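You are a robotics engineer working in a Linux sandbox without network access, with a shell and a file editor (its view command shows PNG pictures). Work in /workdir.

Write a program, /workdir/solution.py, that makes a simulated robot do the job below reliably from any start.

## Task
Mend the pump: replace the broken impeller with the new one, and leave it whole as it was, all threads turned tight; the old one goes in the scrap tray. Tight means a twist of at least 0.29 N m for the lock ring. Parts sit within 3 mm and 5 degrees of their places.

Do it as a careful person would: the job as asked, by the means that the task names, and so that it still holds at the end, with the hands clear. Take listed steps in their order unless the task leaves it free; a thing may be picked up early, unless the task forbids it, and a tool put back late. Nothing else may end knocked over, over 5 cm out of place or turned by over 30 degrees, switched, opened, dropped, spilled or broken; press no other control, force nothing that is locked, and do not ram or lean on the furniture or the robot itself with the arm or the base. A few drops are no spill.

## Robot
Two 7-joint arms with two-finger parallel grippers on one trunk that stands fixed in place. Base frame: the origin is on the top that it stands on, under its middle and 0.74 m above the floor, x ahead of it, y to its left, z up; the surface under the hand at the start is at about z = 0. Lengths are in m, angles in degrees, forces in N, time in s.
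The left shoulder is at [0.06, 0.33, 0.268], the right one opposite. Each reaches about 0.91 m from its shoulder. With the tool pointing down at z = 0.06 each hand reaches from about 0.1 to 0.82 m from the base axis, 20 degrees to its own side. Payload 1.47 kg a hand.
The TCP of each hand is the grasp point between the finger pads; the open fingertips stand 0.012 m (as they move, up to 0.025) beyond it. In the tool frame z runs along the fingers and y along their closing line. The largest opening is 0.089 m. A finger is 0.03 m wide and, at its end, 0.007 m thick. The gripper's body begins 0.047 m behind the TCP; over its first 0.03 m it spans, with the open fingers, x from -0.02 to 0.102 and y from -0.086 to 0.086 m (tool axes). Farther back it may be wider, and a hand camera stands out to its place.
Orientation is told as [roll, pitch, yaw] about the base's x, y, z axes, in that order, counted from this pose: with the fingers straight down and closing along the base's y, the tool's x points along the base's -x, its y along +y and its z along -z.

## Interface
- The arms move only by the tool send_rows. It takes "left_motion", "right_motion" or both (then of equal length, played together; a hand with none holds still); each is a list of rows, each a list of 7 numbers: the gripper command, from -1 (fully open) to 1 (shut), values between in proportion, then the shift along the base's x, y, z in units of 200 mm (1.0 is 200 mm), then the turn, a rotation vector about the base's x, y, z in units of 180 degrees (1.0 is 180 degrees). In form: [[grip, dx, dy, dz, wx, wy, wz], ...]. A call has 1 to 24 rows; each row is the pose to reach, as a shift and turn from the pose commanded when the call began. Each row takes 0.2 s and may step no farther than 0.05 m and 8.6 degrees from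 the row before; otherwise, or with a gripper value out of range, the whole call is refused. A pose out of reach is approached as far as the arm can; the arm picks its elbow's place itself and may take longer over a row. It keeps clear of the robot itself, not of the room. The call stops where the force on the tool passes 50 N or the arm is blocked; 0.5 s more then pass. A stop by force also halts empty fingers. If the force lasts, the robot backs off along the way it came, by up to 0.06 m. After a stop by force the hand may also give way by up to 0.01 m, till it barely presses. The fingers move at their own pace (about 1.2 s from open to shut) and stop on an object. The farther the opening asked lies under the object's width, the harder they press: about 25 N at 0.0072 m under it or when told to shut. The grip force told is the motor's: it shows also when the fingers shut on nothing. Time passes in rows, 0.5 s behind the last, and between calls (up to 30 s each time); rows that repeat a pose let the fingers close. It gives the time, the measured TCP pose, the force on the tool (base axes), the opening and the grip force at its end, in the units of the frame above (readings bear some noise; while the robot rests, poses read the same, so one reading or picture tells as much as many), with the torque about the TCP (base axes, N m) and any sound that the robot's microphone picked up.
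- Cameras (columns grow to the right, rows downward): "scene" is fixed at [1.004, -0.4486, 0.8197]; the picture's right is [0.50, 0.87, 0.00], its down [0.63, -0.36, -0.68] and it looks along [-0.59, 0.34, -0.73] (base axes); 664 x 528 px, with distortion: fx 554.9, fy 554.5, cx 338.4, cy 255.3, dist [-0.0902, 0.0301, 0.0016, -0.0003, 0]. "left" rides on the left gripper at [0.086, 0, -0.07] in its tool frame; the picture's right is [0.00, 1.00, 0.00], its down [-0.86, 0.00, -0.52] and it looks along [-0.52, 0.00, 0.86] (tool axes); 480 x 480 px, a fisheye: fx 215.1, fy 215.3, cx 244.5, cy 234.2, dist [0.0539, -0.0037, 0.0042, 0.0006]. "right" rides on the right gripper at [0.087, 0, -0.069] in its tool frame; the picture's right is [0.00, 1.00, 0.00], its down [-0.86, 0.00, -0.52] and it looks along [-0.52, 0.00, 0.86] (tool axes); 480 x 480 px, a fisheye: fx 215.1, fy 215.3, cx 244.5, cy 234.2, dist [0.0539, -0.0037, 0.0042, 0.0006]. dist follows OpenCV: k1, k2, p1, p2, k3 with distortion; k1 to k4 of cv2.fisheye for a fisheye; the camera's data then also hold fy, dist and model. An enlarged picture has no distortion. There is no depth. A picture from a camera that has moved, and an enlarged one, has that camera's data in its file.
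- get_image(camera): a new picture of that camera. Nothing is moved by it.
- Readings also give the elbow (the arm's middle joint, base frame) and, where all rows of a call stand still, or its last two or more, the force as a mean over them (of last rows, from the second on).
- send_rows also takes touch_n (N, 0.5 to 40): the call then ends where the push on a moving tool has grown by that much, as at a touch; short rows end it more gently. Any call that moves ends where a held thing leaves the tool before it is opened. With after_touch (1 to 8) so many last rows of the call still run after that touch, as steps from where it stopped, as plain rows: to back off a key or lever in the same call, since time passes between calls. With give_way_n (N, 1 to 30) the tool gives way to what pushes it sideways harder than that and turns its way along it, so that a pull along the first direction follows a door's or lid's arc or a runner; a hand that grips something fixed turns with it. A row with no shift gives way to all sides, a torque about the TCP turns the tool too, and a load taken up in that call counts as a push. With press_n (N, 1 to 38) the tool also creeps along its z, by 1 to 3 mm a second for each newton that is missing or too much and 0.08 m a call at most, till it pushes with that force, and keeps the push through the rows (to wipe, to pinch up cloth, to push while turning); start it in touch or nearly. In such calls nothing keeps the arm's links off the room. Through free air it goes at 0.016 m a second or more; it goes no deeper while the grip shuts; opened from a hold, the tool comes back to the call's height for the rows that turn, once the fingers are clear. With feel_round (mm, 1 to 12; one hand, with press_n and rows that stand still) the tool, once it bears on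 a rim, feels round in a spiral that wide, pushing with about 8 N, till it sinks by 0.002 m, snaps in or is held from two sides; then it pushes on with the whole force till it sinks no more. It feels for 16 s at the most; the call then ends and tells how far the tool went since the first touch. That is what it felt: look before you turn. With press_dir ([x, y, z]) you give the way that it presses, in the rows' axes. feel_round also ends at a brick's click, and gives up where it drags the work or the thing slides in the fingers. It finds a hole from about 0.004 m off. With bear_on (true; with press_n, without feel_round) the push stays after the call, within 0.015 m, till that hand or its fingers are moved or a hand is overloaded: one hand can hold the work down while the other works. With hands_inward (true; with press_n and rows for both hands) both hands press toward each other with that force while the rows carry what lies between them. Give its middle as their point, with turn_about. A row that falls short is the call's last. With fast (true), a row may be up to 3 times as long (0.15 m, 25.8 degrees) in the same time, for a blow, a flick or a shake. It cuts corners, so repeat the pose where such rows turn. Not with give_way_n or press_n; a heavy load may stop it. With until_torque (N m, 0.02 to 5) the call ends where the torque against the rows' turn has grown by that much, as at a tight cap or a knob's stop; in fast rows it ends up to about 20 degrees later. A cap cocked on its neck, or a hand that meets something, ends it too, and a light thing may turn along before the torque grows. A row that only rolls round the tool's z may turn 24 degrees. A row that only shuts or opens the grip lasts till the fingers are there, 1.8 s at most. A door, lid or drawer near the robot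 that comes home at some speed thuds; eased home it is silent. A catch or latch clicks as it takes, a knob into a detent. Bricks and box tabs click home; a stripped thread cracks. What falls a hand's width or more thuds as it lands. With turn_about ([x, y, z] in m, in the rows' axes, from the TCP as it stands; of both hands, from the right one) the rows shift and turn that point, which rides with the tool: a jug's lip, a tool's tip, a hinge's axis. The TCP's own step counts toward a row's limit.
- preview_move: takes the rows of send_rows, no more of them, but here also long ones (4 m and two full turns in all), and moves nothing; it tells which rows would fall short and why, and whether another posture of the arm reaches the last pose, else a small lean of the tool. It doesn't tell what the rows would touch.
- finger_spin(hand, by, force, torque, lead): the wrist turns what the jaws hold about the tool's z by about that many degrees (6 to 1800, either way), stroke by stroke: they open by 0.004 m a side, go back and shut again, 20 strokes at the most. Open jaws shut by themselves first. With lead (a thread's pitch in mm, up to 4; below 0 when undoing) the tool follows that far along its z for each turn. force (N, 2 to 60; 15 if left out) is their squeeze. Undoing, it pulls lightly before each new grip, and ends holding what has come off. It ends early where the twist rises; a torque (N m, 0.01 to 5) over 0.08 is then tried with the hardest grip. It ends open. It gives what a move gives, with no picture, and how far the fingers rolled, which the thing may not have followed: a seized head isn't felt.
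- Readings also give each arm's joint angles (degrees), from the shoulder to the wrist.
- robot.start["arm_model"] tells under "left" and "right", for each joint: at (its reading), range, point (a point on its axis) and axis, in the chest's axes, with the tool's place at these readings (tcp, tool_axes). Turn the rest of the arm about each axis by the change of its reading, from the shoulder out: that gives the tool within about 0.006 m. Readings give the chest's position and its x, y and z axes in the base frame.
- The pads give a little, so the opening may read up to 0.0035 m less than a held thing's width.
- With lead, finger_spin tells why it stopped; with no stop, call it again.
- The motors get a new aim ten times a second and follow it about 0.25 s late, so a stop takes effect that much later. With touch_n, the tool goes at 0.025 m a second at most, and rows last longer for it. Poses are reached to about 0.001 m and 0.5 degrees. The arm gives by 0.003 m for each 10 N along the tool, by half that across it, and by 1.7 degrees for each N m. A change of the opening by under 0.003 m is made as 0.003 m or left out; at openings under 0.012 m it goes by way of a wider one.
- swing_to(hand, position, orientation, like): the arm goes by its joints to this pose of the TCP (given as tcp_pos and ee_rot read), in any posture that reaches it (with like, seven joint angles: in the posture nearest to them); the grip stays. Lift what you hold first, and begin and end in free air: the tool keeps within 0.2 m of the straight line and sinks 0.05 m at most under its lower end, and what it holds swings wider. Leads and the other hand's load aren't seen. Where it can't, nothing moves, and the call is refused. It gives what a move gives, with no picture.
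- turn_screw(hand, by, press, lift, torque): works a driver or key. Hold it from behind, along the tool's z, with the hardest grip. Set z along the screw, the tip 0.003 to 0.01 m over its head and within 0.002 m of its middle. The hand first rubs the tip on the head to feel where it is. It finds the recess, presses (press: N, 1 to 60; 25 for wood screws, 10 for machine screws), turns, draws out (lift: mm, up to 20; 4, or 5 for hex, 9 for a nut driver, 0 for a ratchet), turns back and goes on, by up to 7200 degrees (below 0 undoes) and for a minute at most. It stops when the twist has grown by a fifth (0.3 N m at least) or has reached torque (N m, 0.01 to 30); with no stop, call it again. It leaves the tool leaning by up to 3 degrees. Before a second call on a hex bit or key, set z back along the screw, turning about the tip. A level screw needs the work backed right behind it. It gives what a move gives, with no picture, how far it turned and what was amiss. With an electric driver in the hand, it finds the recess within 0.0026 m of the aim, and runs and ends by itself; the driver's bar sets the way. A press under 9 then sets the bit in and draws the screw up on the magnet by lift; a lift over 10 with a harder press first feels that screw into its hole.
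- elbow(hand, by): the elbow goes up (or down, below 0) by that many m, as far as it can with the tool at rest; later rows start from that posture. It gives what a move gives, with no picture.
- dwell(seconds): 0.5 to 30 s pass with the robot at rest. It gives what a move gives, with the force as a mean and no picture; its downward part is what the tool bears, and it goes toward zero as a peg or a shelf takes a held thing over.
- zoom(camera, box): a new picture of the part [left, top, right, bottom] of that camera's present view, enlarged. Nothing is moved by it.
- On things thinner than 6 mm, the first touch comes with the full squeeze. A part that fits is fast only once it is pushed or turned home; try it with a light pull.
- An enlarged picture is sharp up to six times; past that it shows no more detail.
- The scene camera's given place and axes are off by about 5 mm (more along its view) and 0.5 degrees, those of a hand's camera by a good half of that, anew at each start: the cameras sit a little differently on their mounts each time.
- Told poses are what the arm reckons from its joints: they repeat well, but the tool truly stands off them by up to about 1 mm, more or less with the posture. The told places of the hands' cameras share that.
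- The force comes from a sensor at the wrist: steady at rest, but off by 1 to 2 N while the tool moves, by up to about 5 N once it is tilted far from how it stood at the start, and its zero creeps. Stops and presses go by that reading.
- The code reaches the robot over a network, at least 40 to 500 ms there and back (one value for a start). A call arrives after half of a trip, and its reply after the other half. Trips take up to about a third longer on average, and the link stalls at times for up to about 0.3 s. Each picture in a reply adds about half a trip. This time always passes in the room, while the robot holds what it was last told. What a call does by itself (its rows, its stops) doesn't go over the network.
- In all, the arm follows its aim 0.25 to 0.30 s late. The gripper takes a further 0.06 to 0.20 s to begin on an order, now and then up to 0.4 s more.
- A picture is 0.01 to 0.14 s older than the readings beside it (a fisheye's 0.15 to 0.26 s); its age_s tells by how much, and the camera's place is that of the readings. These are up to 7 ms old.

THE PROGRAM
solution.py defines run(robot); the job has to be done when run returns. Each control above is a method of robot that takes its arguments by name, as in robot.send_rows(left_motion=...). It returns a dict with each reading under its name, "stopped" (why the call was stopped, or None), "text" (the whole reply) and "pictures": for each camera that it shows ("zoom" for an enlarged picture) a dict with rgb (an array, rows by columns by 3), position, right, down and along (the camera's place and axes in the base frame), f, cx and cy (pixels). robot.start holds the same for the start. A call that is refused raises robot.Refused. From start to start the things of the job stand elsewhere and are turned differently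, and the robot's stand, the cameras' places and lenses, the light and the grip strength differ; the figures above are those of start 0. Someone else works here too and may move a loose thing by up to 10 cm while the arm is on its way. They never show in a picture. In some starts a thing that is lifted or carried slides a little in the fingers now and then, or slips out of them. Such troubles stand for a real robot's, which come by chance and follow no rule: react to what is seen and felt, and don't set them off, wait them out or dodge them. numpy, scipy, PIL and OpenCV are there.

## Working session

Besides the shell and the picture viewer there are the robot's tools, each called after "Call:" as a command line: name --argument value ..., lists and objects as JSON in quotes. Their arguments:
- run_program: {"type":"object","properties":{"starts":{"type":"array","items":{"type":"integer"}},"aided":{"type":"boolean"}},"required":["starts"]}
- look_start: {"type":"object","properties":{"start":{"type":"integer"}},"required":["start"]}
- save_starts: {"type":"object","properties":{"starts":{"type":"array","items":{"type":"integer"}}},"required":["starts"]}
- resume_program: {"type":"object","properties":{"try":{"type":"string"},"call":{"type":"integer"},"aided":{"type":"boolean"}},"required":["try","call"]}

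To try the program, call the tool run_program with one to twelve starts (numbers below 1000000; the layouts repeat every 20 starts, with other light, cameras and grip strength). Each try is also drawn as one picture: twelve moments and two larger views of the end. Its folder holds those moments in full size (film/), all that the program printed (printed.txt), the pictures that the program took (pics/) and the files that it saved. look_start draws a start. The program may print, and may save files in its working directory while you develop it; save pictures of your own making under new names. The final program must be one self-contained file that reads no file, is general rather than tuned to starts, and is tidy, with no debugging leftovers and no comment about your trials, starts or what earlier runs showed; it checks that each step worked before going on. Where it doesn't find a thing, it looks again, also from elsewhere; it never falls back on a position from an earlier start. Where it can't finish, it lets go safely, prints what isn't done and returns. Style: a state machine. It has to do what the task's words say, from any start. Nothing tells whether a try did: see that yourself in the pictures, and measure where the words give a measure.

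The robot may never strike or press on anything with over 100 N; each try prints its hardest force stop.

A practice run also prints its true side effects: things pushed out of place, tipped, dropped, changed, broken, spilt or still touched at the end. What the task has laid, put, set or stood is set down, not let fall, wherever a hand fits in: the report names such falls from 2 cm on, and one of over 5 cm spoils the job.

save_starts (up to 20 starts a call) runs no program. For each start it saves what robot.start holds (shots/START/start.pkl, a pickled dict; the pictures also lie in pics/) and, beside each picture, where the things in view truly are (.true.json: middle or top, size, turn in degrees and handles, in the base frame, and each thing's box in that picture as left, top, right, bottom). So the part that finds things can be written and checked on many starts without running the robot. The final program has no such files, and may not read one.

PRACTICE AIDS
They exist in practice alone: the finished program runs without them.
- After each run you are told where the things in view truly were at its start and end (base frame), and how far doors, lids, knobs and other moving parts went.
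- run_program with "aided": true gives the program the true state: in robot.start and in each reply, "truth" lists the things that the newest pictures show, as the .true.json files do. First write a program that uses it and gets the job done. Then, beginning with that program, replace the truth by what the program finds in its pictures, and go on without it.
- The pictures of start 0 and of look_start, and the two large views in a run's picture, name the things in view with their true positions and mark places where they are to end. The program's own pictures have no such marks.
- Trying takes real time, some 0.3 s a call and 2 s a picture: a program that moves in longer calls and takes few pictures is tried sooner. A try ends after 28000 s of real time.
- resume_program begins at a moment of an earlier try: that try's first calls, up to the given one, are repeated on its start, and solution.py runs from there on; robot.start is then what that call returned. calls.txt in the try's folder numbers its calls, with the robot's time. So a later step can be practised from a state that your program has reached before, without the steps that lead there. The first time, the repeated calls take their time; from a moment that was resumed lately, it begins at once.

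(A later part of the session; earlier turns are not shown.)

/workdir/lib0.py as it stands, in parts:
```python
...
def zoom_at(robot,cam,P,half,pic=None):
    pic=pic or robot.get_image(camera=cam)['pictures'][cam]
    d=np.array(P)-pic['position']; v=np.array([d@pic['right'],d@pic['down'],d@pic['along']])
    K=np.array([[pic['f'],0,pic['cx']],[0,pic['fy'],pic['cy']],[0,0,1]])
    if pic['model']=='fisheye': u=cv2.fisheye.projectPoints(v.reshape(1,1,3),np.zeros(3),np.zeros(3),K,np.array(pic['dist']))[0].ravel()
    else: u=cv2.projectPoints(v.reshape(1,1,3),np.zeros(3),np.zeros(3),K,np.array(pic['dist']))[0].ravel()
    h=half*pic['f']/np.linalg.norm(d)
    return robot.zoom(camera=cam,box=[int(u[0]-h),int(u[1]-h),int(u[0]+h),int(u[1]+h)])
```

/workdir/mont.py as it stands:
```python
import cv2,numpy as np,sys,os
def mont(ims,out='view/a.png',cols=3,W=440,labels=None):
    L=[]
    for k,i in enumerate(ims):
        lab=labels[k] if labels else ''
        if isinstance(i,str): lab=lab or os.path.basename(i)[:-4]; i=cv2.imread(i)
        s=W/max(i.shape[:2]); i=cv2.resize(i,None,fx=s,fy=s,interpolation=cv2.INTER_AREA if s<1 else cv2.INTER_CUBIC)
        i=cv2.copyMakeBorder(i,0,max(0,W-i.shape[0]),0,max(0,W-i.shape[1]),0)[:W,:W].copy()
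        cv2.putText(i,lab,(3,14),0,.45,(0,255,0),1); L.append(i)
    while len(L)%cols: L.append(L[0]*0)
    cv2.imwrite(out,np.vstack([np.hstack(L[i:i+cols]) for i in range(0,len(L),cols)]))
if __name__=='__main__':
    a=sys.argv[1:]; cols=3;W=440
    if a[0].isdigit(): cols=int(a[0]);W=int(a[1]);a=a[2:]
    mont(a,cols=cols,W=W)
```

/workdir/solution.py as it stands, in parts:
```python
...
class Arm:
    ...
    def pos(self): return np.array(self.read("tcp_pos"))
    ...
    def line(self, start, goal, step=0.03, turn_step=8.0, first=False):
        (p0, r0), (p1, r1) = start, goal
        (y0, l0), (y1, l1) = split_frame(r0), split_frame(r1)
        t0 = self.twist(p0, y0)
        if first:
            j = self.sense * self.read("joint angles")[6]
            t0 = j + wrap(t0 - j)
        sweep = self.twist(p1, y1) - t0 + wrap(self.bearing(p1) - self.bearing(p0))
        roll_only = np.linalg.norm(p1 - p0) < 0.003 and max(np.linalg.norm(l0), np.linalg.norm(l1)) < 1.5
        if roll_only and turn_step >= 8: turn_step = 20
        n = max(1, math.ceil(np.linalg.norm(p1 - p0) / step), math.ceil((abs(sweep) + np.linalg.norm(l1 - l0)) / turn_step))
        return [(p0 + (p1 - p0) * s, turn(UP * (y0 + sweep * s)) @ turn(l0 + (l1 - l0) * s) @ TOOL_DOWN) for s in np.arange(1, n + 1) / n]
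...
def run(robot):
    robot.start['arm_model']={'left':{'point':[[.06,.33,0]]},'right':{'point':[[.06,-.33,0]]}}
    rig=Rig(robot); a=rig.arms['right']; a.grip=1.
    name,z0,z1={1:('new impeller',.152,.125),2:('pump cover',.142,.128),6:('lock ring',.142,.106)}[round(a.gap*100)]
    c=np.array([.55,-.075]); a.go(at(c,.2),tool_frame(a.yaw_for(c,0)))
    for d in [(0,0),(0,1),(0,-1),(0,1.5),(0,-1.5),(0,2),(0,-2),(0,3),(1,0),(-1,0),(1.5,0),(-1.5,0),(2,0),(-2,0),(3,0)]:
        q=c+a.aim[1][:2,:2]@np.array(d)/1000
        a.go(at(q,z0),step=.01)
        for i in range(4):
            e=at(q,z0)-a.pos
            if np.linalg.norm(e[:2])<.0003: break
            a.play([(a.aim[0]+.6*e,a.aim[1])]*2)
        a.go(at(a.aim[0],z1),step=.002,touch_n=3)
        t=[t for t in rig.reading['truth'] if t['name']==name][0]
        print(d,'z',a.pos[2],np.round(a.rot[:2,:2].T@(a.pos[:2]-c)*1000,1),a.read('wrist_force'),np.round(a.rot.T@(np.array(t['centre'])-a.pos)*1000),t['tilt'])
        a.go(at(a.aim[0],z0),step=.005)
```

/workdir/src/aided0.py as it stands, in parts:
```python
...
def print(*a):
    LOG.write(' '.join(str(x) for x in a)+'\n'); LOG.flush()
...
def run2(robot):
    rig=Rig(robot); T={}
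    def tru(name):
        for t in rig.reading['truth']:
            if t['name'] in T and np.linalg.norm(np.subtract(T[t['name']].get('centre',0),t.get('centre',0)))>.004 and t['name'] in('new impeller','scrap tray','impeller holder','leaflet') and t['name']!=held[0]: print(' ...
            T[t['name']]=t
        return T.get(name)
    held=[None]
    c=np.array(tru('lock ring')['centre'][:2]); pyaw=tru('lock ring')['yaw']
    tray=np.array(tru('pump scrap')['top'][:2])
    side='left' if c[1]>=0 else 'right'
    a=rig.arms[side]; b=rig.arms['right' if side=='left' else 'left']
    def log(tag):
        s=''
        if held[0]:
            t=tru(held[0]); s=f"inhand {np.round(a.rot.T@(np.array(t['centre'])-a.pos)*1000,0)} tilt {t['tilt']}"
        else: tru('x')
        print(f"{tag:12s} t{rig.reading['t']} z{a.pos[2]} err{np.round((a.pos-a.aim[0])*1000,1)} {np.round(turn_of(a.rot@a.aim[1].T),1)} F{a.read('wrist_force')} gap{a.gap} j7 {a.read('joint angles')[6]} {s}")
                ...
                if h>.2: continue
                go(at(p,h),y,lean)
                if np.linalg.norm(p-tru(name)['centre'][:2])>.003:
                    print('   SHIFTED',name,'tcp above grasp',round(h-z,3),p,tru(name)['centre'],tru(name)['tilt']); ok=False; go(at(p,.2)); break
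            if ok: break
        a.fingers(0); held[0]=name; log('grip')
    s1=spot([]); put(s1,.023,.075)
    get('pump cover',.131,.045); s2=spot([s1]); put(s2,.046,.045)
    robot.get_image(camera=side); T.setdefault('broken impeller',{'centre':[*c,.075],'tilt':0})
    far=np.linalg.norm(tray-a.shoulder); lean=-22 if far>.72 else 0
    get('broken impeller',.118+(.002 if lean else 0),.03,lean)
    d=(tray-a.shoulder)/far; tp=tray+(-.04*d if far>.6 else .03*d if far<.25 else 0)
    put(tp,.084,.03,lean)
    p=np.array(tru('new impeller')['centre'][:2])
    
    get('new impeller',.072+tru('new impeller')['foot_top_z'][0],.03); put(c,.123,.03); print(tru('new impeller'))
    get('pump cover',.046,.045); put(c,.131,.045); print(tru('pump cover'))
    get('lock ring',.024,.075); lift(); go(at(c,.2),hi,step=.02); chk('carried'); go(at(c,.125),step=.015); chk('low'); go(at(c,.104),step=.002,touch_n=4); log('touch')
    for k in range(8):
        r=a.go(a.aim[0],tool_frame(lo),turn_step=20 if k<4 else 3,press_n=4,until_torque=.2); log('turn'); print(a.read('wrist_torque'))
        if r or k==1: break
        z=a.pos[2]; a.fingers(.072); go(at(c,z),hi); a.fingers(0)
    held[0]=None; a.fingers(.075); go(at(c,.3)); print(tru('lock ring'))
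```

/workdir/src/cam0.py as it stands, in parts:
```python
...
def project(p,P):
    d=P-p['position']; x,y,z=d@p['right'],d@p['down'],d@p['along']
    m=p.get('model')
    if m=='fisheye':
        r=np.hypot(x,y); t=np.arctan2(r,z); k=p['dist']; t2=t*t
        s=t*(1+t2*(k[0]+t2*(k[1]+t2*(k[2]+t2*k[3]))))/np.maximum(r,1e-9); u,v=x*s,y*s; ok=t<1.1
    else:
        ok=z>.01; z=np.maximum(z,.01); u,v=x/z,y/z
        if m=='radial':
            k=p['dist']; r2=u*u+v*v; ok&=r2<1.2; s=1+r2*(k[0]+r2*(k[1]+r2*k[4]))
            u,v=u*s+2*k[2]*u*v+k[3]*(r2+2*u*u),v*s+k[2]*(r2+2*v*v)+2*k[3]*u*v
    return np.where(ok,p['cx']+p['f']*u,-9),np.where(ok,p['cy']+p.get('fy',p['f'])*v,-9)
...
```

```bash
cd /workdir && cat > src/a_base.py <<'E'
"""Mend the pump: take it apart, scrap the broken impeller, fit the new one and close it tight."""
import math
from collections import namedtuple
from functools import cached_property

import cv2
import numpy as np
from scipy.spatial.transform import Rotation

# Lengths are in m, angles in degrees, forces in N and torques in N m.

# ---------------------------------------------------------------------------- geometry

UP = np.array([0.0, 0.0, 1.0])
TOOL_DOWN = np.diag([-1.0, 1.0, -1.0])


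def norm(vectors):
    return np.linalg.norm(vectors, axis=-1)


def unit(vectors):
    return vectors / np.maximum(norm(vectors), 1e-12)[..., None]


def at(point, z):
    return np.array([point[0], point[1], z], float)


def apart(a, b):
    """Distance as seen from above."""
    return norm((np.asarray(a) - b)[..., :2])


def wrap(angle):
    return (angle + 180.0) % 360.0 - 180.0


def heading(vector):
    return math.degrees(math.atan2(vector[1], vector[0]))


def angle_between(a, b):
    return math.degrees(math.atan2(norm(np.cross(a, b)), a @ b))


def turn(vector):
    return Rotation.from_rotvec(vector, degrees=True).as_matrix()


def turn_of(matrix):
    return Rotation.from_matrix(matrix).as_rotvec(degrees=True)


def swing(a, b):
    """The shortest turn that takes direction a to direction b."""
    return turn(unit(np.cross(a, b) + [1e-9, 0.0, 0.0]) * angle_between(a, b))


def ramp(value, zero, one):
    return np.clip((value - zero) / (one - zero), 0.0, 1.0)


class Frame(namedtuple("Frame", "pos rot")):
    """A place and three axes (the columns of rot)."""

    def local(self, points):
        return (points - self.pos) @ self.rot

    def world(self, points):
        return self.pos + points @ self.rot.T

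    def moved(self, shift):
        return Frame(self.pos + shift, self.rot)

    def at_height(self, z):
        return Frame(at(self.pos, z), self.rot)


class Pose(namedtuple("Pose", "foot axis")):
    """Where a round part is: the middle of its lower end and the direction of its axis."""

    def point(self, height):
        return self.foot + self.axis * height

    def moved(self, shift):
        return Pose(self.foot + shift, self.axis)

    def within(self, frame):
        return Pose(frame.local(self.foot), self.axis @ frame.rot)

    def out_of(self, frame):
        return Pose(frame.world(self.foot), frame.rot @ self.axis)

    @property
    def tilt(self):
        return angle_between(self.axis, UP)

    @property
    def frame(self):
        return Frame(self.foot, swing(UP, self.axis))


# ---------------------------------------------------------------------------- the parts

Tube = namedtuple("Tube", "bore radius bottom top colour")
Rim = namedtuple("Rim", "radius height slack", defaults=[0.0])


class Part:
    """A solid of revolution: a stack of tubes, and the rims that show as edges in a picture."""

    def __init__(self, name, colour, tubes, rims, seat=0.0, hold=0.0, width=0.0, rests=(0.0,)):
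        self.name, self.colour, self.tubes, self.rims = name, colour, tubes, rims
        self.seat = seat      # height of its foot in the pump
        self.hold = hold      # height of the TCP over its foot in a good grip
        self.width = width    # opening of the fingers in that grip
        self.rests = rests    # tilts at which it stays put on a table
        self.height = max(tube.top for tube in tubes)
        self.radius = max(tube.radius for tube in tubes)

    def middle(self, pose):
        return pose.point(self.height / 2)

    def lowest(self, pose):
        level = math.hypot(*pose.axis[:2])
        return min(pose.point(rim.height)[2] - rim.radius * level for rim in self.rims)

    def contains(self, pose, points):
        height = (points - pose.foot) @ pose.axis
        radius = norm(points - pose.foot - height[..., None] * pose.axis)
        skin = 0.0002
        return np.any([(radius > t.bore + skin * (t.bore > 0)) & (radius < t.radius - skin)
                       & (height > t.bottom) & (height < t.top) for t in self.tubes], axis=0)

    def resting(self, point, floor, tilt=0.0, bearing=0.0):
        """The pose in which it rests on a floor of that height with its middle over the point."""
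        axis = turn(UP * bearing) @ turn([0.0, tilt, 0.0]) @ UP
        pose = Pose(at(point, 0.0) - axis * self.height / 2, axis)
        return pose.moved(UP * (floor - self.lowest(pose)))


def impeller(name, colour):
    tubes = [Tube(0.0, 0.009, 0.0, 0.0345, "dark"), Tube(0.0, 0.0165, 0.0345, 0.0365, colour),
             Tube(0.0, 0.013, 0.0365, 0.044, None), Tube(0.0, 0.006, 0.044, 0.068, colour),
             Tube(0.0, 0.005, 0.068, 0.069, colour)]
    rims = [Rim(0.009, 0.0), Rim(0.0165, 0.0345), Rim(0.0165, 0.0365), Rim(0.006, 0.068)]
    return Part(name, colour, tubes, rims, seat=0.040, hold=0.076, width=0.012, rests=(0.0, 77.7))


RING = Part("lock ring", "yellow",
            [Tube(0.024, 0.0283, 0.0, 0.016, "yellow"), Tube(0.0145, 0.0283, 0.016, 0.020, "yellow")],
            [Rim(0.0145, 0.020), Rim(0.0145, 0.016), Rim(0.024, 0.0),
             Rim(0.0283, 0.020, 0.0005), Rim(0.0283, 0.0, 0.0005)],
            seat=0.079, hold=0.024, width=0.057, rests=(0.0, 90.0, 180.0))
COVER = Part("cover", "blue",
             [Tube(0.009, 0.017, 0.0, 0.006, "blue"), Tube(0.009, 0.023, 0.006, 0.010, "blue"),
              Tube(0.009, 0.0125, 0.010, 0.046, "blue")],
             [Rim(0.009, 0.046), Rim(0.0125, 0.046), Rim(0.023, 0.010), Rim(0.023, 0.006), Rim(0.017, 0.0)],
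             seat=0.085, hold=0.046, width=0.024, rests=(0.0, 106.3, 180.0))
OLD = impeller("broken impeller", "brown")
NEW = impeller("new impeller", "white")
HOUSING = Part("pump housing", "dark",
               [Tube(0.010, 0.040, 0.0, 0.074, "dark"), Tube(0.018, 0.0225, 0.074, 0.091, "dark")],
               [Rim(0.018, 0.091), Rim(0.0225, 0.091)])
E
cat > src/b_vision.py <<'E'


# ---------------------------------------------------------------------------- pictures

def fingertip(gap):
    """How far the fingertips stand beyond the TCP at this opening."""
    return float(np.interp(gap, [0.03, 0.058, 0.075, 0.089], [0.0253, 0.0215, 0.0174, 0.0125]))


def tints(rgb, reference):
    """Lightness, redness and blueness against a reference colour, on a log scale."""
    r, g, b = np.moveaxis(np.log(rgb + 8.0) - np.log(reference + 8.0), -1, 0)
    return (r + g + b) / 3, r - g, b - (r + g) / 2


COLOURS = {
    "table": lambda light, red, blue: (abs(red) < 0.06) & (abs(blue) < 0.07) & (light > -0.7) & (light < 0.35),
    "yellow": lambda light, red, blue: ramp(blue, -0.55, -0.85) * ramp(red, 0.6, 0.4),
    "blue": lambda light, red, blue: ramp(blue, 0.4, 0.65) * ramp(red, -0.1, -0.22),
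    "red": lambda light, red, blue: ramp(red, 0.6, 0.85),
    "brown": lambda light, red, blue: ramp(red, 0.13, 0.2) * ramp(red, 0.6, 0.48) * ramp(blue, -0.1, -0.22)
    * ramp(blue, -1.1, -0.85),
    "white": lambda light, red, blue: ramp(blue, 0.04, 0.09) * ramp(blue, 0.36, 0.26) * ramp(light, -0.5, -0.25)
    * ramp(abs(red), 0.2, 0.12),
    "dark": lambda light, red, blue: ramp(light, -0.4, -0.65) * ramp(abs(red), 0.22, 0.14) * ramp(blue, -0.1, 0.0),
}


class View:
    """One picture with the means to project into it. hand is the tool's frame and the opening, if it rides on one."""

    def __init__(self, camera, picture, hand=None):
        self.camera, self.picture, self.hand = camera, picture, hand
        self.told = Frame(np.array(picture["position"]), np.array([picture[k] for k in ("right", "down", "along")]).T)
        self.masks = {}

    @property
    def eye(self):
        error = self.camera.error
        return Frame(self.told.world(error[:3]), self.told.rot @ turn(error[3:]))

    @cached_property
    def smooth(self):
        return cv2.GaussianBlur(self.picture["rgb"].astype(np.float32), (0, 0), 0.7 if "dist" in self.picture else 1.2)

    def mask(self, colour):
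        if colour not in self.masks:
            self.masks[colour] = COLOURS[colour](*tints(self.smooth, self.camera.table)).astype(np.float32)
        return self.masks[colour]

    def project(self, points):
        """Pixels of the points; far outside of the picture for those that the lens doesn't take in."""
        x, y, z = np.moveaxis(self.eye.local(points), -1, 0)
        lens = self.picture
        if lens.get("model") == "fisheye":
            angle = np.arctan2(np.hypot(x, y), z)
            bent = angle * np.polyval([*lens["dist"][::-1], 1.0], angle ** 2) / np.maximum(np.hypot(x, y), 1e-9)
            u, v, seen = x * bent, y * bent, angle < 1.1
        else:
            u, v, seen = x / np.maximum(z, 0.01), y / np.maximum(z, 0.01), z > 0.01
            if "dist" in lens:
                k1, k2, p1, p2, k3 = lens["dist"]
                r2 = u * u + v * v
                bent, seen = np.polyval([k3, k2, k1, 1.0], r2), seen & (r2 < 1.2)
                u, v = (u * bent + 2 * p1 * u * v + p2 * (r2 + 2 * u * u),
                        v * bent + 2 * p2 * u * v + p1 * (r2 + 2 * v * v))
        pixels = np.stack([lens["cx"] + lens["f"] * u, lens["cy"] + lens.get("fy", lens["f"]) * v], axis=-1)
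        return np.where(seen[..., None], pixels, -1e4)

    def on_plane(self, pixel, point, normal):
        """Where the ray through a pixel of an enlarged picture meets a plane."""
        lens, eye = self.picture, self.eye
        ray = eye.rot @ [pixel[0] - lens["cx"], pixel[1] - lens["cy"], lens["f"]]
        return eye.pos + ray * ((point - eye.pos) @ normal) / (ray @ normal)

    def scale(self, points):
        """Pixels to a metre at these points."""
        return self.picture["f"] / norm(points - self.eye.pos)

    def shows(self, points, margin=0):
        """Which points lie in the picture and aren't behind the gripper's body."""
        pixels = self.project(points)
        size = np.array(self.picture["rgb"].shape[1::-1])
        shown = ((pixels >= margin) & (pixels <= size - 1 - margin)).all(axis=-1)
        if self.hand:
            sight = (points - self.eye.pos) @ self.hand[0].rot
            shown &= -sight[..., 0] < 1.9 * sight[..., 2]
        return shown

    def behind_fingers(self, points):
        if not self.hand:
            return np.zeros(len(points), bool)
        tool, gap = self.hand
        eye = tool.local(self.eye.pos)
        sight = tool.local(points) - eye
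        steps = np.minimum(np.arange(0.06, 0.15, 0.0015), norm(sight)[:, None])
        x, y, z = np.moveaxis(eye + unit(sight)[:, None] * steps[..., None], -1, 0)
        back, aside = fingertip(gap) - z, abs(y) - gap / 2
        return ((abs(x) < 0.017) & (back > -0.002) & (aside > -0.001)
                & (aside < 0.014 + 1.5 * np.maximum(back - 0.03, 0.0))).any(axis=1)

    def sample(self, image, pixels):
        """The image's values at pixels given as a table with two or more dimensions; zero outside of it."""
        pixels = pixels.astype(np.float32)
        return cv2.remap(image, pixels[..., 0], pixels[..., 1], cv2.INTER_LINEAR)


def table_grid(z, step, centre=(0.42, 0.0), half=(0.52, 0.62)):
    xs, ys = (np.arange(c - h, c + h + step / 2, step) for c, h in zip(centre, half))
    return np.stack(np.broadcast_arrays(xs[:, None], ys[None, :], z), axis=-1)


class Camera:
    """A camera, the colour that the bare table has for it, and the measured error of its told place."""

    def __init__(self, robot, name, arm=None):
        self.robot, self.name, self.arm = robot, name, arm
        self.error = np.zeros(6)
        self.first = self.view(robot.start["pictures"][name])
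        if arm:
            self.mount = Frame(arm.tool.local(self.first.told.pos), arm.tool.rot.T @ self.first.told.rot)
        ground = table_grid(0.0, 0.006, (0.35, 0.0), (0.25, 0.35))
        colours = self.first.sample(self.first.smooth, self.first.project(ground))[self.first.shows(ground)]
        self.table = self.commonest(colours) if len(colours) else np.full(3, 128.0)

    @staticmethod
    def commonest(colours):
        """The colour that most of these share, leaving aside blacks and whites."""
        light, red, blue = tints(colours, np.full(3, 128.0))
        tint = np.stack([red, blue, light / 4], axis=-1)
        likeness = [(norm(tint - t) < 0.05) & (light > -0.8) for t in tint[::max(1, len(tint) // 200)]]
        return np.median(colours[max(likeness, key=np.count_nonzero)], axis=0)

    def view(self, picture):
        return View(self, picture, self.arm and (self.arm.tool, self.arm.gap))

    def wide(self):
        return self.view(self.robot.get_image(camera=self.name)["pictures"][self.name])

    def close_up(self, point, radius):
        """An enlarged picture of what lies within radius of the point, or None if that is out of view."""
        present = self.view(self.first.picture)
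        if self.arm:
            present.told = Frame(self.arm.tool.world(self.mount.pos), self.arm.tool.rot @ self.mount.rot)
        if not present.shows(point, margin=8):
            return None
        size = np.array(present.picture["rgb"].shape[1::-1])
        half = np.clip(radius * present.scale(point), size.min() / 12, size.min() / 3)
        middle = np.clip(present.project(point), half, size - half)
        box = [int(round(edge)) for edge in (*(middle - half), *(middle + half))]
        return self.view(self.robot.zoom(camera=self.name, box=box)["pictures"]["zoom"])


# ---------------------------------------------------------------------------- finding parts in pictures

Fit = namedtuple("Fit", "pose score")


def outline(part, pose, view, others=()):
    """Points on the part's edges that the view can see, the edges' directions and the slack of the model there."""
    frame = pose.frame
    eye = frame.local(view.eye.pos)
    rows = []
    for rim in part.rims:
        for a in np.linspace(0.0, 2 * math.pi, max(32, int(rim.radius * 4000)), endpoint=False):
            rows.append((rim.radius, a, rim.height, 1.0, rim.slack))
    for tube in part.tubes:
        if tube.colour and tube.radius < math.hypot(*eye[:2]):
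            slack = max([rim.slack for rim in part.rims if rim.radius == tube.radius], default=0.0)
            for side in (-1, 1):
                a = math.atan2(eye[1], eye[0]) + side * math.acos(tube.radius / math.hypot(*eye[:2]))
                rows += [(tube.radius, a, h, 0.0, slack) for h in np.arange(tube.bottom + 0.001, tube.top, 0.002)]
    radius, a, height, is_rim, slack = np.array(rows).T
    points = frame.world(np.stack([radius * np.cos(a), radius * np.sin(a), height], axis=-1))
    along = np.stack([-np.sin(a) * is_rim, np.cos(a) * is_rim, 1.0 - is_rim], axis=-1) @ frame.rot.T
    sight = points[:, None] + unit(view.eye.pos - points)[:, None] * np.arange(0.0008, 0.06, 0.0012)[:, None]
    seen = view.shows(points, margin=4) & ~view.behind_fingers(points)
    for solid, place in [(part, pose), *others]:
        seen &= ~solid.contains(place, sight).any(axis=1)
    return points[seen], along[seen], slack[seen]


def edge_offsets(view, points, along, reach):
    """For each point: how far off the nearest clear edge lies (px), how clear it is, and px per m of shift."""
    pixels = view.project(points)
    slopes = np.stack([view.project(points + 1e-4 * e) - pixels for e in np.eye(3)], axis=-1) / 1e-4
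    tangent = unit(np.einsum("nij,nj->ni", slopes, along))
    normal = tangent[:, ::-1] * [1.0, -1.0]
    reach = max(2.5, reach * float(np.median(view.scale(points))))
    steps = np.arange(-math.ceil(reach) - 1, math.ceil(reach) + 1.1, 0.5)
    across = pixels[:, None] + normal[:, None] * steps[:, None]
    profile = np.mean([view.sample(view.smooth, across + tangent[:, None] * s) for s in (-1.5, 0.0, 1.5)], axis=0)
    rise = norm(profile[:, 3:] - profile[:, :-3])
    steps = (steps[3:] + steps[:-3]) / 2
    clarity = rise / (profile.mean(axis=(1, 2))[:, None] + 40.0)
    peak = (rise[:, 1:-1] >= rise[:, :-2]) & (rise[:, 1:-1] > rise[:, 2:])
    merit = peak * np.sqrt(clarity[:, 1:-1]) * np.exp(-(steps[1:-1] / reach) ** 2)
    row, best = np.arange(len(points)), merit.argmax(axis=1) + 1
    left, top, right = (rise[row, best + k] for k in (-1, 0, 1))
    offset = steps[best] + np.clip(0.25 * (right - left) / np.maximum(2 * top - left - right, 1e-6), -0.25, 0.25)
    return offset, ramp(clarity[row, best], 0.02, 0.07) * peak.any(axis=1), np.einsum("ni,nij->nj", normal, slopes)


def fit_outline(solids, views, leeway, axes=np.eye(3), others=(), calibrate=False):
    """Move the solids (parts with poses) as one, till their outlines lie on the edges in the views.

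    leeway says how far they may be off: in m along the three axes and in degrees about them. With calibrate,
    the error of the camera's place is worked out too. Gives the first solid's pose and the share of edges met.
    """
    camera = views[0].camera
    pivot = solids[0][0].middle(solids[0][1])
    spread = np.concatenate([leeway, [0.004] * 3 + [0.4] * 3 if calibrate else []])
    change, first_error, score = np.zeros(len(spread)), camera.error, 0.0
    placed = solids
    for reach in (0.004, 0.003, 0.002, 0.0012, 0.0008, 0.0006, 0.0006):
        rows, offsets, weights, met = [], [], [], []
        for view in views:
            for solid in placed:
                points, along, slack = outline(*solid, view, [*others, *(s for s in placed if s is not solid)])
                if len(points) < 8:
                    continue
                offset, clarity, slope = edge_offsets(view, points, along, reach + slack.max())
                lever = np.cross(points - pivot - axes @ change[:3], slope) * math.pi / 180
                columns = [slope @ axes, lever @ axes]
                if calibrate:
                    eye = view.eye
                    columns += [-slope @ eye.rot, -np.cross(points - eye.pos, slope) @ eye.rot * math.pi / 180]
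                noise = np.hypot(0.6, slack * view.scale(points))
                width = np.maximum(2 * noise, 0.4 * reach * view.scale(points))
                rows.append(np.hstack(columns))
                offsets.append(offset)
                weights.append(clarity / (1 + (offset / width) ** 2) ** 2 / (9 * noise ** 2))
                met.append(clarity * (abs(offset) < 2 * noise))
        if sum(map(len, rows)) < 30:
            return Fit(solids[0][1], 0.0)
        rows, offsets, weights = np.vstack(rows), np.concatenate(offsets), np.concatenate(weights)
        change = change + np.linalg.solve(rows.T @ (rows * weights[:, None]) + np.diag(spread ** -2.0),
                                          rows.T @ (weights * offsets) - change / spread ** 2)
        move = Frame(pivot + axes @ change[:3], turn(axes @ change[3:6]))
        placed = [(part, pose.moved(-pivot).out_of(move)) for part, pose in solids]
        if calibrate:
            camera.error = first_error + change[6:]
        score = float(np.concatenate(met).mean())
    return Fit(placed[0][1], score)


SHRINK = 4


def silhouettes(part, pose, view):
    """For each of the part's colours, where it would show in the shrunken picture."""
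    frame = pose.frame
    a = np.linspace(0.0, 2 * math.pi, 20, endpoint=False)
    circle = np.stack([np.cos(a), np.sin(a), 0 * a], axis=-1)
    names = sorted({tube.colour for tube in part.tubes if tube.colour})
    canvas = np.zeros(np.array(view.picture["rgb"].shape[:2]) // SHRINK, np.uint8)
    eye_height = frame.local(view.eye.pos)[2]
    for tube in sorted(part.tubes, key=lambda t: -abs(eye_height - (t.bottom + t.top) / 2)):
        ends = frame.world(np.vstack([circle * tube.radius + UP * h for h in (tube.bottom, tube.top)]))
        corners = ((view.project(ends) + 0.5) / SHRINK - 0.5) * 8
        if corners.min() > -1e4:
            hull = cv2.convexHull(corners.round().astype(np.int32))
            cv2.fillConvexPoly(canvas, hull, 1 + names.index(tube.colour or part.colour), shift=3)
    return {name: (canvas == 1 + i).astype(np.float32) for i, name in enumerate(names)}


def match_colours(part, pose, view, normal=None):
    """How well the part's colours fill its silhouette and end there; slides it in the plane with that normal."""
    shapes = silhouettes(part, pose, view)
    whole = sum(shapes.values())
    if whole.sum() < 20:
        return Fit(pose, 0.0)
    border = cv2.dilate(whole, np.ones((7, 7), np.uint8)) - cv2.dilate(whole, np.ones((3, 3), np.uint8))
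    pad = 0 if normal is None else len(whole) // 3

    def overlap(shape, colour):
        mask = cv2.resize(view.mask(colour), whole.shape[::-1], interpolation=cv2.INTER_AREA)
        return cv2.matchTemplate(np.pad(mask, pad), shape, cv2.TM_CCORR)

    filled = sum(overlap(shape, colour) for colour, shape in shapes.items()) / whole.sum()
    own = overlap(shapes[part.colour], part.colour) / max(shapes[part.colour].sum(), 1.0)
    merit = np.minimum(filled, 1.2 * own) * (1 - overlap(border, part.colour) / max(border.sum(), 1.0))
    _, score, _, corner = cv2.minMaxLoc(merit)
    if normal is not None:
        middle = part.middle(pose)
        pixel = view.project(middle) + (np.array(corner) - pad) * SHRINK
        pose = pose.moved(view.on_plane(pixel, middle, normal) - middle)
    return Fit(pose, score)


def best_fit(part, view, groups, normal, leeway, axes=np.eye(3), others=()):
    """The best pose out of groups of guesses: the likeliest of each group by colour is fitted to the edges."""
    best = Fit(None, 0.0)
    for guesses in groups:
        rough = max((match_colours(part, guess, view, normal) for guess in guesses), key=lambda fit: fit.score)
        if rough.score > 0.2:
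            rough = match_colours(part, rough.pose, view, normal)
            fine = fit_outline([(part, rough.pose)], [view], leeway, axes, others)
            fine = Fit(fine.pose, fine.score * float(ramp(match_colours(part, fine.pose, view).score, 0.1, 0.45)))
            best = max(best, fine, key=lambda fit: fit.score)
    return best


def likely_places(part, views, z, count):
    """The places on the plane of height z where a patch of the part's colour and size shows, likeliest first."""
    step = 0.003
    grid = table_grid(z, step)
    inner = int(2 * part.radius / step) | 1
    outer = inner + 12
    merit = np.zeros(grid.shape[:2], np.float32)
    for view in views:
        flat = view.sample(view.mask(part.colour), view.project(grid)) * view.shows(grid)
        inside = cv2.blur(flat, (inner, inner))
        around = (cv2.blur(flat, (outer, outer)) * outer ** 2 - inside * inner ** 2) / (outer ** 2 - inner ** 2)
        merit += np.maximum(inside - 1.5 * around, 0.0)
    peaks = (merit == cv2.dilate(merit, np.ones((13, 13), np.uint8))) & (merit > 0.12)
    return list(grid[peaks][np.argsort(-merit[peaks])][:count])
E
cat > src/c_arm.py <<'E'


# ---------------------------------------------------------------------------- the arms

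MAX_GAP = 0.089
MAX_ROWS = 24


def tool_axes(yaw, lean=0.0):
    """Tool axes with the fingers down; a lean above zero lowers the camera's side."""
    return turn(UP * yaw) @ turn([0.0, -lean, 0.0]) @ TOOL_DOWN


def split_axes(rot):
    """Tool axes as a yaw and the turn that is left over."""
    _, _, z, w = Rotation.from_matrix(rot @ TOOL_DOWN).as_quat()
    yaw = wrap(math.degrees(2 * math.atan2(z, w)))
    return yaw, turn_of(turn(-UP * yaw) @ rot @ TOOL_DOWN)


class Readings:
    """The robot's latest readings, shared by both arms."""

    def __init__(self, robot):
        self.robot, self.latest = robot, robot.start


class Arm:
    """One arm. Its twist is the tool's yaw counted from the pose with the camera toward the shoulder."""

    def __init__(self, readings, side):
        self.readings, self.robot, self.side = readings, readings.robot, side
        self.shoulder = at(self.robot.start["arm_model"][side]["point"][0], 0.0)
        self.sense = 1 if side == "left" else -1
        self.command = -1.0
        self.aim = self.tool
        self.camera = Camera(self.robot, side, self)

    def read(self, name):
        return np.array(self.readings.latest[f"{self.side}_{name}"])

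    @property
    def tool(self):
        rot = Rotation.from_euler("xyz", self.read("ee_rot"), degrees=True).as_matrix()
        return Frame(self.read("tcp_pos"), rot @ TOOL_DOWN)

    @property
    def gap(self):
        return float(self.read("finger_gap"))

    def twist_of(self, frame):
        return wrap(split_axes(frame.rot)[0] - heading(frame.pos - self.shoulder) - 180.0)

    def frame(self, point, twist=0.0, lean=0.0):
        return Frame(np.array(point, float), tool_axes(heading(point - self.shoulder) + 180.0 + twist, lean))

    def line(self, start, goal, step, turn_step):
        """Frames along a straight line, turning the way that keeps the wrist inside its range."""
        (yaw, lean), (_, last_lean) = split_axes(start.rot), split_axes(goal.rot)
        twist = self.twist_of(start)
        if start is self.aim:
            wrist = self.sense * self.read("joint angles")[6]
            twist = wrist + wrap(twist - wrist)
        sweep = self.twist_of(goal) - twist + wrap(heading(goal.pos - self.shoulder) - heading(start.pos - self.shoulder))
        if apart(goal.pos, start.pos) < 0.003 and abs(sweep) > 30 and max(norm(lean), norm(last_lean)) < 1.5 \
                and abs(goal.pos[2] - start.pos[2]) < 0.003:
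            turn_step *= 2.5
        count = max(1, math.ceil(norm(goal.pos - start.pos) / step),
                    math.ceil((abs(sweep) + norm(last_lean - lean)) / turn_step))
        return [Frame(start.pos + (goal.pos - start.pos) * s,
                      turn(UP * (yaw + sweep * s)) @ turn(lean + (last_lean - lean) * s) @ TOOL_DOWN)
                for s in np.arange(1, count + 1) / count]

    def rows(self, frames):
        return {f"{self.side}_motion": [
            [float(v) for v in (self.command, *((f.pos - self.aim.pos) / 0.2), *(turn_of(f.rot @ self.aim.rot.T) / 180))]
            for f in frames]}

    def play(self, frames, **options):
        """Send the frames as rows. Gives why the move ended early, or None."""
        for first in range(0, len(frames), MAX_ROWS):
            batch = frames[first:first + MAX_ROWS]
            reply = self.readings.latest = self.robot.send_rows(**self.rows(batch), **options)
            stopped = reply["stopped"] or ("out of reach" if "out of reach" in reply["text"] else None)
            self.aim = self.tool if stopped or "press_n" in options else batch[-1]
            if stopped:
                return stopped
        return None

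    def go(self, goal, step=0.03, turn_step=8.0, **options):
        return self.play(self.line(self.aim, goal, step, turn_step) + [goal], **options)

    def wait(self, rows=2):
        return self.play([self.aim] * rows)

    def fingers(self, width):
        self.command = float(np.clip(1 - 2 * width / MAX_GAP, -1.0, 1.0))
        return self.wait()

    def reaches(self, goals):
        """Whether the arm can pass through these frames in turn."""
        frames, start = [], self.aim
        for goal in goals:
            frames += self.line(start, goal, 0.25, 60.0)
            start = goal
        try:
            return "fall short" not in self.robot.preview_move(**self.rows(frames))["text"]
        except self.robot.Refused:
            return False
E
cat > src/e3.py <<'E'

import pickle
DATA=[]
def run(robot):
    try: run2(robot)
    finally: pickle.dump(DATA,open('data.pkl','wb'))
def run2(robot):
    R=Readings(robot); arms={s:Arm(R,s) for s in ('left','right')}; T={}
    def tru(name):
        for t in R.latest['truth']: T[t['name']]=t
        return T.get(name)
    c=at(tru('lock ring')['centre'],0); pyaw=tru('lock ring')['yaw']; tray=at(tru('pump scrap')['top'],0) if tru('pump scrap') else c+turn(UP*pyaw)@[-.27,0,0]
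    a=arms['left' if c[1]>=0 else 'right']; b=arms['right' if c[1]>=0 else 'left']
    def keep(tag,v,name=None):
        if v is None: return
        p=dict(v.picture); p['rgb']=cv2.imencode('.png',p['rgb'])[1]
        DATA.append(dict(tag=tag,pic=p,hand=(tuple(v.hand[0]),v.hand[1]) if v.hand else None,table=v.camera.table,name=name,truth=tru(name),pump=c,cam=v.camera.name))
    def shot(tag,name,r=.045):
        a.wait(2); keep(tag,a.camera.close_up(np.array(tru(name)['centre']),r),name)
    p=at(b.aim.pos,max(b.aim.pos[2],.38)); b.go(b.frame(p,b.sense*30)); b.go(b.frame(at([.33,b.shoulder[1]*.8],.42),b.sense*30))
    sg=a.sense*np.sign(a.read('joint angles')[6])
    for z,tw in[(.33,120),(.33,0),(.33,-120),(.2,-120),(.2,0),(.2,120),(.125,120),(.125,0),(.125,-120)]:
        a.go(a.frame(at(c,z),tw*sg))
        if z>.3:
            a.wait(); keep('wide',a.camera.wide()); shot('far','new impeller',.06)
            if tw==0: shot('farpump','lock ring',.06)
        else: shot('cal','lock ring',.055)
    a.go(a.frame(at(c,.125),-130)); a.fingers(.075); z=.103; a.go(a.frame(at(c,z),-130))
    for k in range(8):
        a.fingers(0); z+=.002*260/360; a.go(a.frame(at(c,z),130)); z0=a.tool.pos[2]
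        a.play([a.aim.at_height(z+.003)]*4)
        if a.tool.pos[2]-z0>.002: break
        a.fingers(.072); a.go(a.frame(at(c,z),-130))
    Rp=turn(UP*pyaw)
    def spot(taken):
        best=None
        for u in np.arange(-.2,.21,.01):
            for v in np.arange(-.15,.03,.01):
                p=c+Rp@[u,v,0]; d=norm(p-a.shoulder)
                if not .24<d<.65 or p[0]<.14: continue
                cl=min([norm(p-c)-.07,norm(p-tray)-.09]+[norm(p-q)-.04 for q in taken]+[apart(T[n]['centre'],p)-r for n,r in(('new impeller',.02),('impeller holder',.055)) if n in T])
                s=min(cl,.07)-.05*norm(p-c)
                if best is None or s>best[0]: best=(s,p)
        return best[1]
    def lift(name):
        f=a.aim; a.go(f.moved(UP*.02),.005); a.go(f.moved(UP*.06),.01); a.go(f.at_height(.19),.02); shot('held',name)
    def put(name,p,z,w):
        lift(name); a.go(a.frame(at(p,.19)),.02); shot('held',name); a.go(a.frame(at(p,z+.025)),.015); shot('held',name); a.go(a.frame(at(p,z-.006)),.003,touch_n=3); a.fingers(w); a.go(a.aim.at_height(.19)); shot('after',name,.06)
    def get(name,z,w):
        a.fingers(w)
        for i in range(3):
            p=np.array(tru(name)['centre']); ok=True
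            for h in (.19,z+.035,z):
                a.go(a.frame(at(p,h))); shot('stand',name,.06 if h==.19 else .045)
                if apart(tru(name)['centre'],p)>.003: ok=False; a.go(a.aim.at_height(.19)); break
            if ok: break
        a.fingers(0); shot('gripped',name)
    s1=spot([]); put('lock ring',s1,.023,.075)
    get('pump cover',.131,.045); s2=spot([s1]); put('pump cover',s2,.046,.045)
    far=norm(tray-a.shoulder); d=(tray-a.shoulder)/far; tp=tray+(-.04*d if far>.6 else .03*d if far<.25 else 0)
    a.go(a.frame(at(c,.19))); robot.get_image(camera=a.side); a.wait()
    get('broken impeller',.118,.03); put('broken impeller',tp,.082,.03); keep('wide',a.camera.wide())
    get('new impeller',.076+tru('new impeller')['foot_top_z'][0],.03); put('new impeller',c,.117,.03)
    get('pump cover',.046,.045); put('pump cover',c,.131,.045)
    get('lock ring',.024,.075); put('lock ring',c,.110,.075)
    print('done',tru('lock ring')['centre'],tru('pump cover')['centre'])
E
cat src/a_base.py src/b_vision.py src/c_arm.py src/e3.py > solution.py && python3 -c "import solution"
```

```text
(no output)
```

Call:
run_program --starts '[0,3,8,14]' --aided true

```text
start 0: the program ran to its end; ended at 389 s after 239 calls; force stops 0; side effects: none; picture: runs/017_start0/film.png
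truly, at the start (base frame, m): new impeller middle [0.673, -0.264, 0.035], turned -25.0 degrees; pump cover middle [0.55, -0.075, 0.108], turned 0.0 degrees; lock ring middle [0.55, -0.075, 0.089], turned 0.0 degrees; pump scrap top [0.28, -0.075, 0.004], turned 0.0 degrees; leaflet middle [0.534, 0.17, 0.133], turned 4.0 degrees; scrap tray middle [0.28, -0.075, 0.015], turned 0.0 degrees; impeller holder middle [0.623, -0.22, 0.009], turned -15.0 degrees
truly, at the end (base frame, m): new impeller middle [0.55, -0.075, 0.075], turned -2.0 degrees; pump cover middle [0.551, -0.075, 0.108], turned 2.0 degrees; lock ring middle [0.55, -0.075, 0.095], turned 93.0 degrees; broken impeller middle [0.28, -0.075, 0.039], turned 22.0 degrees; pump scrap top [0.28, -0.075, 0.004], turned 0.0 degrees; impeller holder middle [0.623, -0.22, 0.009], turned -15.0 degrees; leaflet middle [0.534, 0.17, 0.133], turned 4.0 degrees; scrap tray middle [0.28, -0.075, 0.015], turned 0.0 degrees
done [0.55, -0.075, 0.095] [0.551, -0.075, 0.108]

start 3: the program ran to its end; ended at 298 s after 232 calls; force stops 0; side effects: none; picture: runs/017_start3/film.png
truly, at the start (base frame, m): new impeller middle [0.34, 0.059, 0.035], turned 92.0 degrees; pump cover middle [0.275, 0.15, 0.108], turned -90.0 degrees; lock ring middle [0.275, 0.15, 0.089], turned -90.0 degrees; pump scrap top [0.275, 0.42, 0.004], turned -90.0 degrees; scrap tray middle [0.275, 0.42, 0.015], turned -90.0 degrees; leaflet middle [0.54, 0.147, 0.133], turned -75.0 degrees; impeller holder middle [0.24, -0.04, 0.009], turned -90.0 degrees
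truly, at the end (base frame, m): new impeller middle [0.275, 0.15, 0.075], turned 96.0 degrees; pump cover middle [0.275, 0.149, 0.108], turned -90.0 degrees; lock ring middle [0.275, 0.15, 0.095], turned -4.0 degrees; broken impeller middle [0.303, 0.432, 0.039], turned -27.0 degrees; pump scrap top [0.275, 0.42, 0.004], turned -90.0 degrees; impeller holder middle [0.24, -0.04, 0.009], turned -90.0 degrees; leaflet middle [0.54, 0.147, 0.133], turned -75.0 degrees; scrap tray middle [0.275, 0.42, 0.015], turned -90.0 degrees
done [0.275, 0.15, 0.095] [0.275, 0.149, 0.108]

start 8: the program ran to its end; ended at 385 s after 239 calls; force stops 0; side effects: none; picture: runs/017_start8/film.png
truly, at the start (base frame, m): new impeller middle [0.387, 0.033, 0.035], turned -13.0 degrees; pump cover middle [0.275, 0.1, 0.108], turned -90.0 degrees; lock ring middle [0.275, 0.1, 0.089], turned -90.0 degrees; broken impeller middle [0.275, 0.1, 0.075], turned -90.0 degrees; pump scrap top [0.275, 0.37, 0.004], turned -90.0 degrees; scrap tray middle [0.275, 0.37, 0.015], turned -90.0 degrees; impeller holder middle [0.24, -0.09, 0.009], turned -90.0 degrees
truly, at the end (base frame, m): new impeller middle [0.275, 0.1, 0.075], turned -19.0 degrees; pump cover middle [0.275, 0.1, 0.108], turned -58.0 degrees; lock ring middle [0.275, 0.1, 0.095], turned 1.0 degrees; broken impeller middle [0.305, 0.376, 0.039], turned -34.0 degrees; pump scrap top [0.275, 0.37, 0.004], turned -90.0 degrees; impeller holder middle [0.24, -0.09, 0.009], turned -90.0 degrees; scrap tray middle [0.275, 0.37, 0.015], turned -90.0 degrees; leaflet middle [0.635, 0.161, 0.133], turned -100.0 degrees
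done [0.275, 0.1, 0.095] [0.275, 0.1, 0.108]

start 14: the program ran to its end; ended at 419 s after 232 calls; force stops 0; side effects: none; picture: runs/017_start14/film.png
truly, at the start (base frame, m): new impeller middle [0.134, 0.055, 0.035], turned 168.0 degrees; pump cover middle [0.225, 0.0, 0.108], turned -90.0 degrees; lock ring middle [0.225, 0.0, 0.089], turned -90.0 degrees; broken impeller middle [0.225, 0.0, 0.075], turned -90.0 degrees; pump scrap top [0.225, 0.27, 0.004], turned -90.0 degrees; scrap tray middle [0.225, 0.27, 0.015], turned -90.0 degrees; leaflet middle [0.567, 0.065, 0.133], turned -102.0 degrees; impeller holder middle [0.19, -0.19, 0.009], turned -90.0 degrees
truly, at the end (base frame, m): new impeller middle [0.225, 0.0, 0.075], turned 180.0 degrees; pump cover middle [0.226, 0.0, 0.108], turned -88.0 degrees; lock ring middle [0.225, 0.0, 0.095], turned 4.0 degrees; broken impeller middle [0.254, 0.26, 0.039], turned -46.0 degrees; pump scrap top [0.225, 0.27, 0.004], turned -90.0 degrees; impeller holder middle [0.19, -0.19, 0.009], turned -90.0 degrees; scrap tray middle [0.225, 0.27, 0.015], turned -90.0 degrees; leaflet middle [0.567, 0.065, 0.133], turned -102.0 degrees
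done [0.225, 0.0, 0.095] [0.226, 0.0, 0.108]
```

```bash
cd /workdir && ls -la runs/017_start0 | head && cat > off.py <<'E'
import sys,pickle,numpy as np,cv2,types
M=types.ModuleType('M'); exec(''.join(open(f'/workdir/src/{n}.py').read() for n in ('a_base','b_vision')),M.__dict__); globals().update({k:v for k,v in M.__dict__.items() if not k.startswith('__')})
from mont import mont
np.set_printoptions(precision=2,suppress=True,linewidth=170)
PARTS={'lock ring':RING,'pump cover':COVER,'broken impeller':OLD,'new impeller':NEW}
class Cam: pass
def load(run):
    D=pickle.load(open(f'/workdir/runs/{run}/data.pkl','rb')); cams={}
    for d in D:
        if d['cam'] not in cams: c=cams[d['cam']]=Cam(); c.error=np.zeros(6); c.table=d['table']
        p=dict(d['pic']); p['rgb']=cv2.imdecode(p['rgb'],1)
        d['view']=View(cams[d['cam']],p,d['hand'] and (Frame(*d['hand'][0]),d['hand'][1]))
    return D
def draw(view,solids,others=(),s=1):
    im=(255*(view.picture['rgb'][...,::-1]/255.)**.7).astype(np.uint8).copy()
    for x in solids:
        if x[1] is None: continue
        P,A,_=outline(*x,view,[*others,*(y for y in solids if y is not x)])
        if len(P)<1: continue
        o,c,_=edge_offsets(view,P,A,.0008)
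        for u,oo,cc in zip(view.project(P),o,c): cv2.circle(im,tuple((u*8).round().astype(int)),10,(0,255,0) if cc>.5 and abs(oo)<1.2 else (0,0,255) if cc>.5 else (255,0,255),-1,cv2.LINE_AA,3)
    return im
def pump_solids(c): return [(RING,Pose(at(c,.079),UP)),(COVER,Pose(at(c,.085),UP))]
def calib(D):
    V=[d['view'] for d in D if d['tag']=='cal']; c=D[0]['pump']
    return V,fit_outline(pump_solids(c+[.001,.001,0]),V,[.01,.01,.002,.2,.2,.01],calibrate=True)
E
cat > /tmp/t1.py <<'E'
import sys; sys.path.insert(0,'/workdir')
from off import *
import time
ims=[]
for run in ['017_start0','017_start3','017_start8','017_start14']:
    D=load(run); c=D[0]['pump']; t=time.time()
    V,f=calib(D); print(run,'pump err',(f.pose.foot-at(c,.079))*1000,'tilt',round(f.pose.tilt,2),'score',round(f.score,2),'cam',V[0].camera.error*[1000,1000,1000,1,1,1],round(time.time()-t,2),V[0].camera.table)
    sol=[(RING,f.pose),(COVER,f.pose.moved(UP*.006))]
    for v in V:
        g=fit_outline(sol,[v],[.01,.01,.01,3,3,.01]); print('   ',(g.pose.point(.02)-f.pose.point(.02))*1000,round(g.pose.tilt,2),round(g.score,2))
    ims+=[draw(V[i],sol) for i in (1,4)]
    # per rim radial residual
    for part,pose in sol:
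        for rim in part.rims:
            res=[]
            for v in V:
                P,A,_=outline(part,pose,v,[s for s in sol if s[0] is not part]); L=pose.frame.local(P); k=(abs(np.hypot(L[:,0],L[:,1])-rim.radius)<1e-5)&(abs(L[:,2]-rim.height)<1e-5)
                if k.sum()<3: continue
                o,cl,sl=edge_offsets(v,P[k],A[k],.0012); rad=unit(L[k]*[1,1,0]); res+=list((o/(sl*rad).sum(1))[cl>.5]*1000)
            if res: print('      ',part.name,rim[:2],len(res),np.percentile(res,[10,50,90]))
mont(ims,cols=4,W=480)
E
python3 /tmp/t1.py
```

```text
total 21064
drwxr-xr-x  4 agent agent     4096 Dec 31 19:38 .
drwxr-xr-x 42 agent agent     4096 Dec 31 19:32 ..
-rw-r--r--  1 agent agent     4812 Jan  1  1970 calls.txt
-rw-r--r--  1 agent agent 20354131 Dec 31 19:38 data.pkl
drwxr-xr-x  2 agent agent     4096 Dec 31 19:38 film
-rw-r--r--  1 agent agent  1149846 Jan  1  1970 film.png
drwxr-xr-x  2 agent agent     4096 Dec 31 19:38 pics
-rw-r--r--  1 agent agent       50 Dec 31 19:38 printed.txt
-rw-r--r--  1 agent agent    31055 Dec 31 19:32 solution.py
017_start0 pump err [ 0.6   1.07 -0.08] tilt 0.09 score 0.24 cam [-0.24  1.29 -0.03  0.06  0.31  0.18] 0.39 [159.24 150.93 128.88]
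    [-0.3  -2.67  2.91] 0.66 0.28
    [ 2.62  1.63 -0.52] 5.28 0.63
    [-2.65 -0.59 -3.66] 5.03 0.47
    [-4.12  0.21 -0.96] 4.16 0.56
    [ 1.9   1.1  -0.91] 3.57 0.59
    [-0.66 -4.26  0.88] 1.67 0.49
       lock ring (0.0145, 0.02) 139 [-0.94  0.16  1.04]
       lock ring (0.0145, 0.016) 48 [-0.6   0.03  0.61]
       lock ring (0.0283, 0.02) 131 [-0.92  0.1   1.01]
       lock ring (0.0283, 0.0) 116 [-0.83 -0.21  1.03]
       cover (0.009, 0.046) 109 [-1.13 -0.08  1.04]
       cover (0.0125, 0.046) 117 [-1.04 -0.05  0.88]
017_start3 pump err [ 0.6  -0.2  -0.08] tilt 0.04 score 0.88 cam [-0.3  -0.22 -0.45 -0.68 -0.13 -0.08] 0.4 [140.66 130.02 100.33]
    [0.29 0.1  0.01] 0.17 0.93
    [-0.08  0.05 -0.22] 0.17 0.95
    [-0.05 -0.04 -0.15] 0.19 0.93
    [-0.02 -0.    0.12] 0.23 0.88
    [ 0.06  0.01 -0.11] 0.41 0.85
    [-0.15 -0.03 -0.21] 0.03 0.89
       lock ring (0.0145, 0.02) 220 [-0.21 -0.08  0.09]
       lock ring (0.0145, 0.016) 64 [-0.3   0.15  0.67]
       lock ring (0.0283, 0.02) 508 [-1.02 -0.19  0.73]
       lock ring (0.0283, 0.0) 293 [-0.53  0.22  0.86]
       cover (0.009, 0.046) 216 [-0.31 -0.11  0.11]
       cover (0.0125, 0.046) 280 [-0.11  0.04  0.32]
017_start8 pump err [ 0.95  1.01 -0.  ] tilt 0.15 score 0.35 cam [ 0.54 -1.66 -1.11 -0.31 -0.72 -0.45] 0.37 [186.04 158.4  120.74]
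    [-1.15  1.35  1.86] 0.81 0.95
    [-1.32 -0.93  1.92] 0.9 0.96
    [ 1.08 -0.33  1.64] 0.87 0.95
    [ 0.92 -1.83 -1.03] 3.88 0.49
    [-1.79 -1.42  0.55] 4.07 0.49
    [-0.03  2.   -0.6 ] 3.79 0.54
       lock ring (0.0145, 0.02) 139 [-1.29 -0.17  0.76]
       lock ring (0.0145, 0.016) 39 [-0.95 -0.1   0.61]
       lock ring (0.0283, 0.02) 340 [-1.04 -0.1   1.  ]
       lock ring (0.0283, 0.0) 255 [-1.01 -0.15  0.86]
       cover (0.009, 0.046) 114 [-1.11  0.15  1.2 ]
       cover (0.0125, 0.046) 171 [-1.13 -0.08  1.03]
017_start14 pump err [-0.3   0.66  0.11] tilt 0.27 score 0.35 cam [-0.1  -0.58  0.25  0.19  0.21  0.13] 0.37 [162.51 144.64 110.92]
    [-2.16 -2.3  -0.26] 2.68 0.57
    [-0.76 -0.08  2.2 ] 0.25 0.95
    [ 1.57 -2.2  -0.9 ] 4.86 0.48
    [ 1.73 -2.44  0.11] 3.24 0.5
    [-0.24  0.34  2.44] 0.69 0.88
    [-2.61 -2.63 -0.48] 3.71 0.51
       lock ring (0.0145, 0.02) 96 [-1.23 -0.34  0.65]
       lock ring (0.0145, 0.016) 40 [-0.85 -0.    0.7 ]
       lock ring (0.0283, 0.02) 315 [-0.98  0.08  1.02]
       lock ring (0.0283, 0.0) 198 [-1.   -0.22  0.73]
       cover (0.009, 0.046) 98 [-1.17  0.14  1.09]
       cover (0.0125, 0.046) 165 [-1.18  0.01  1.09]
```

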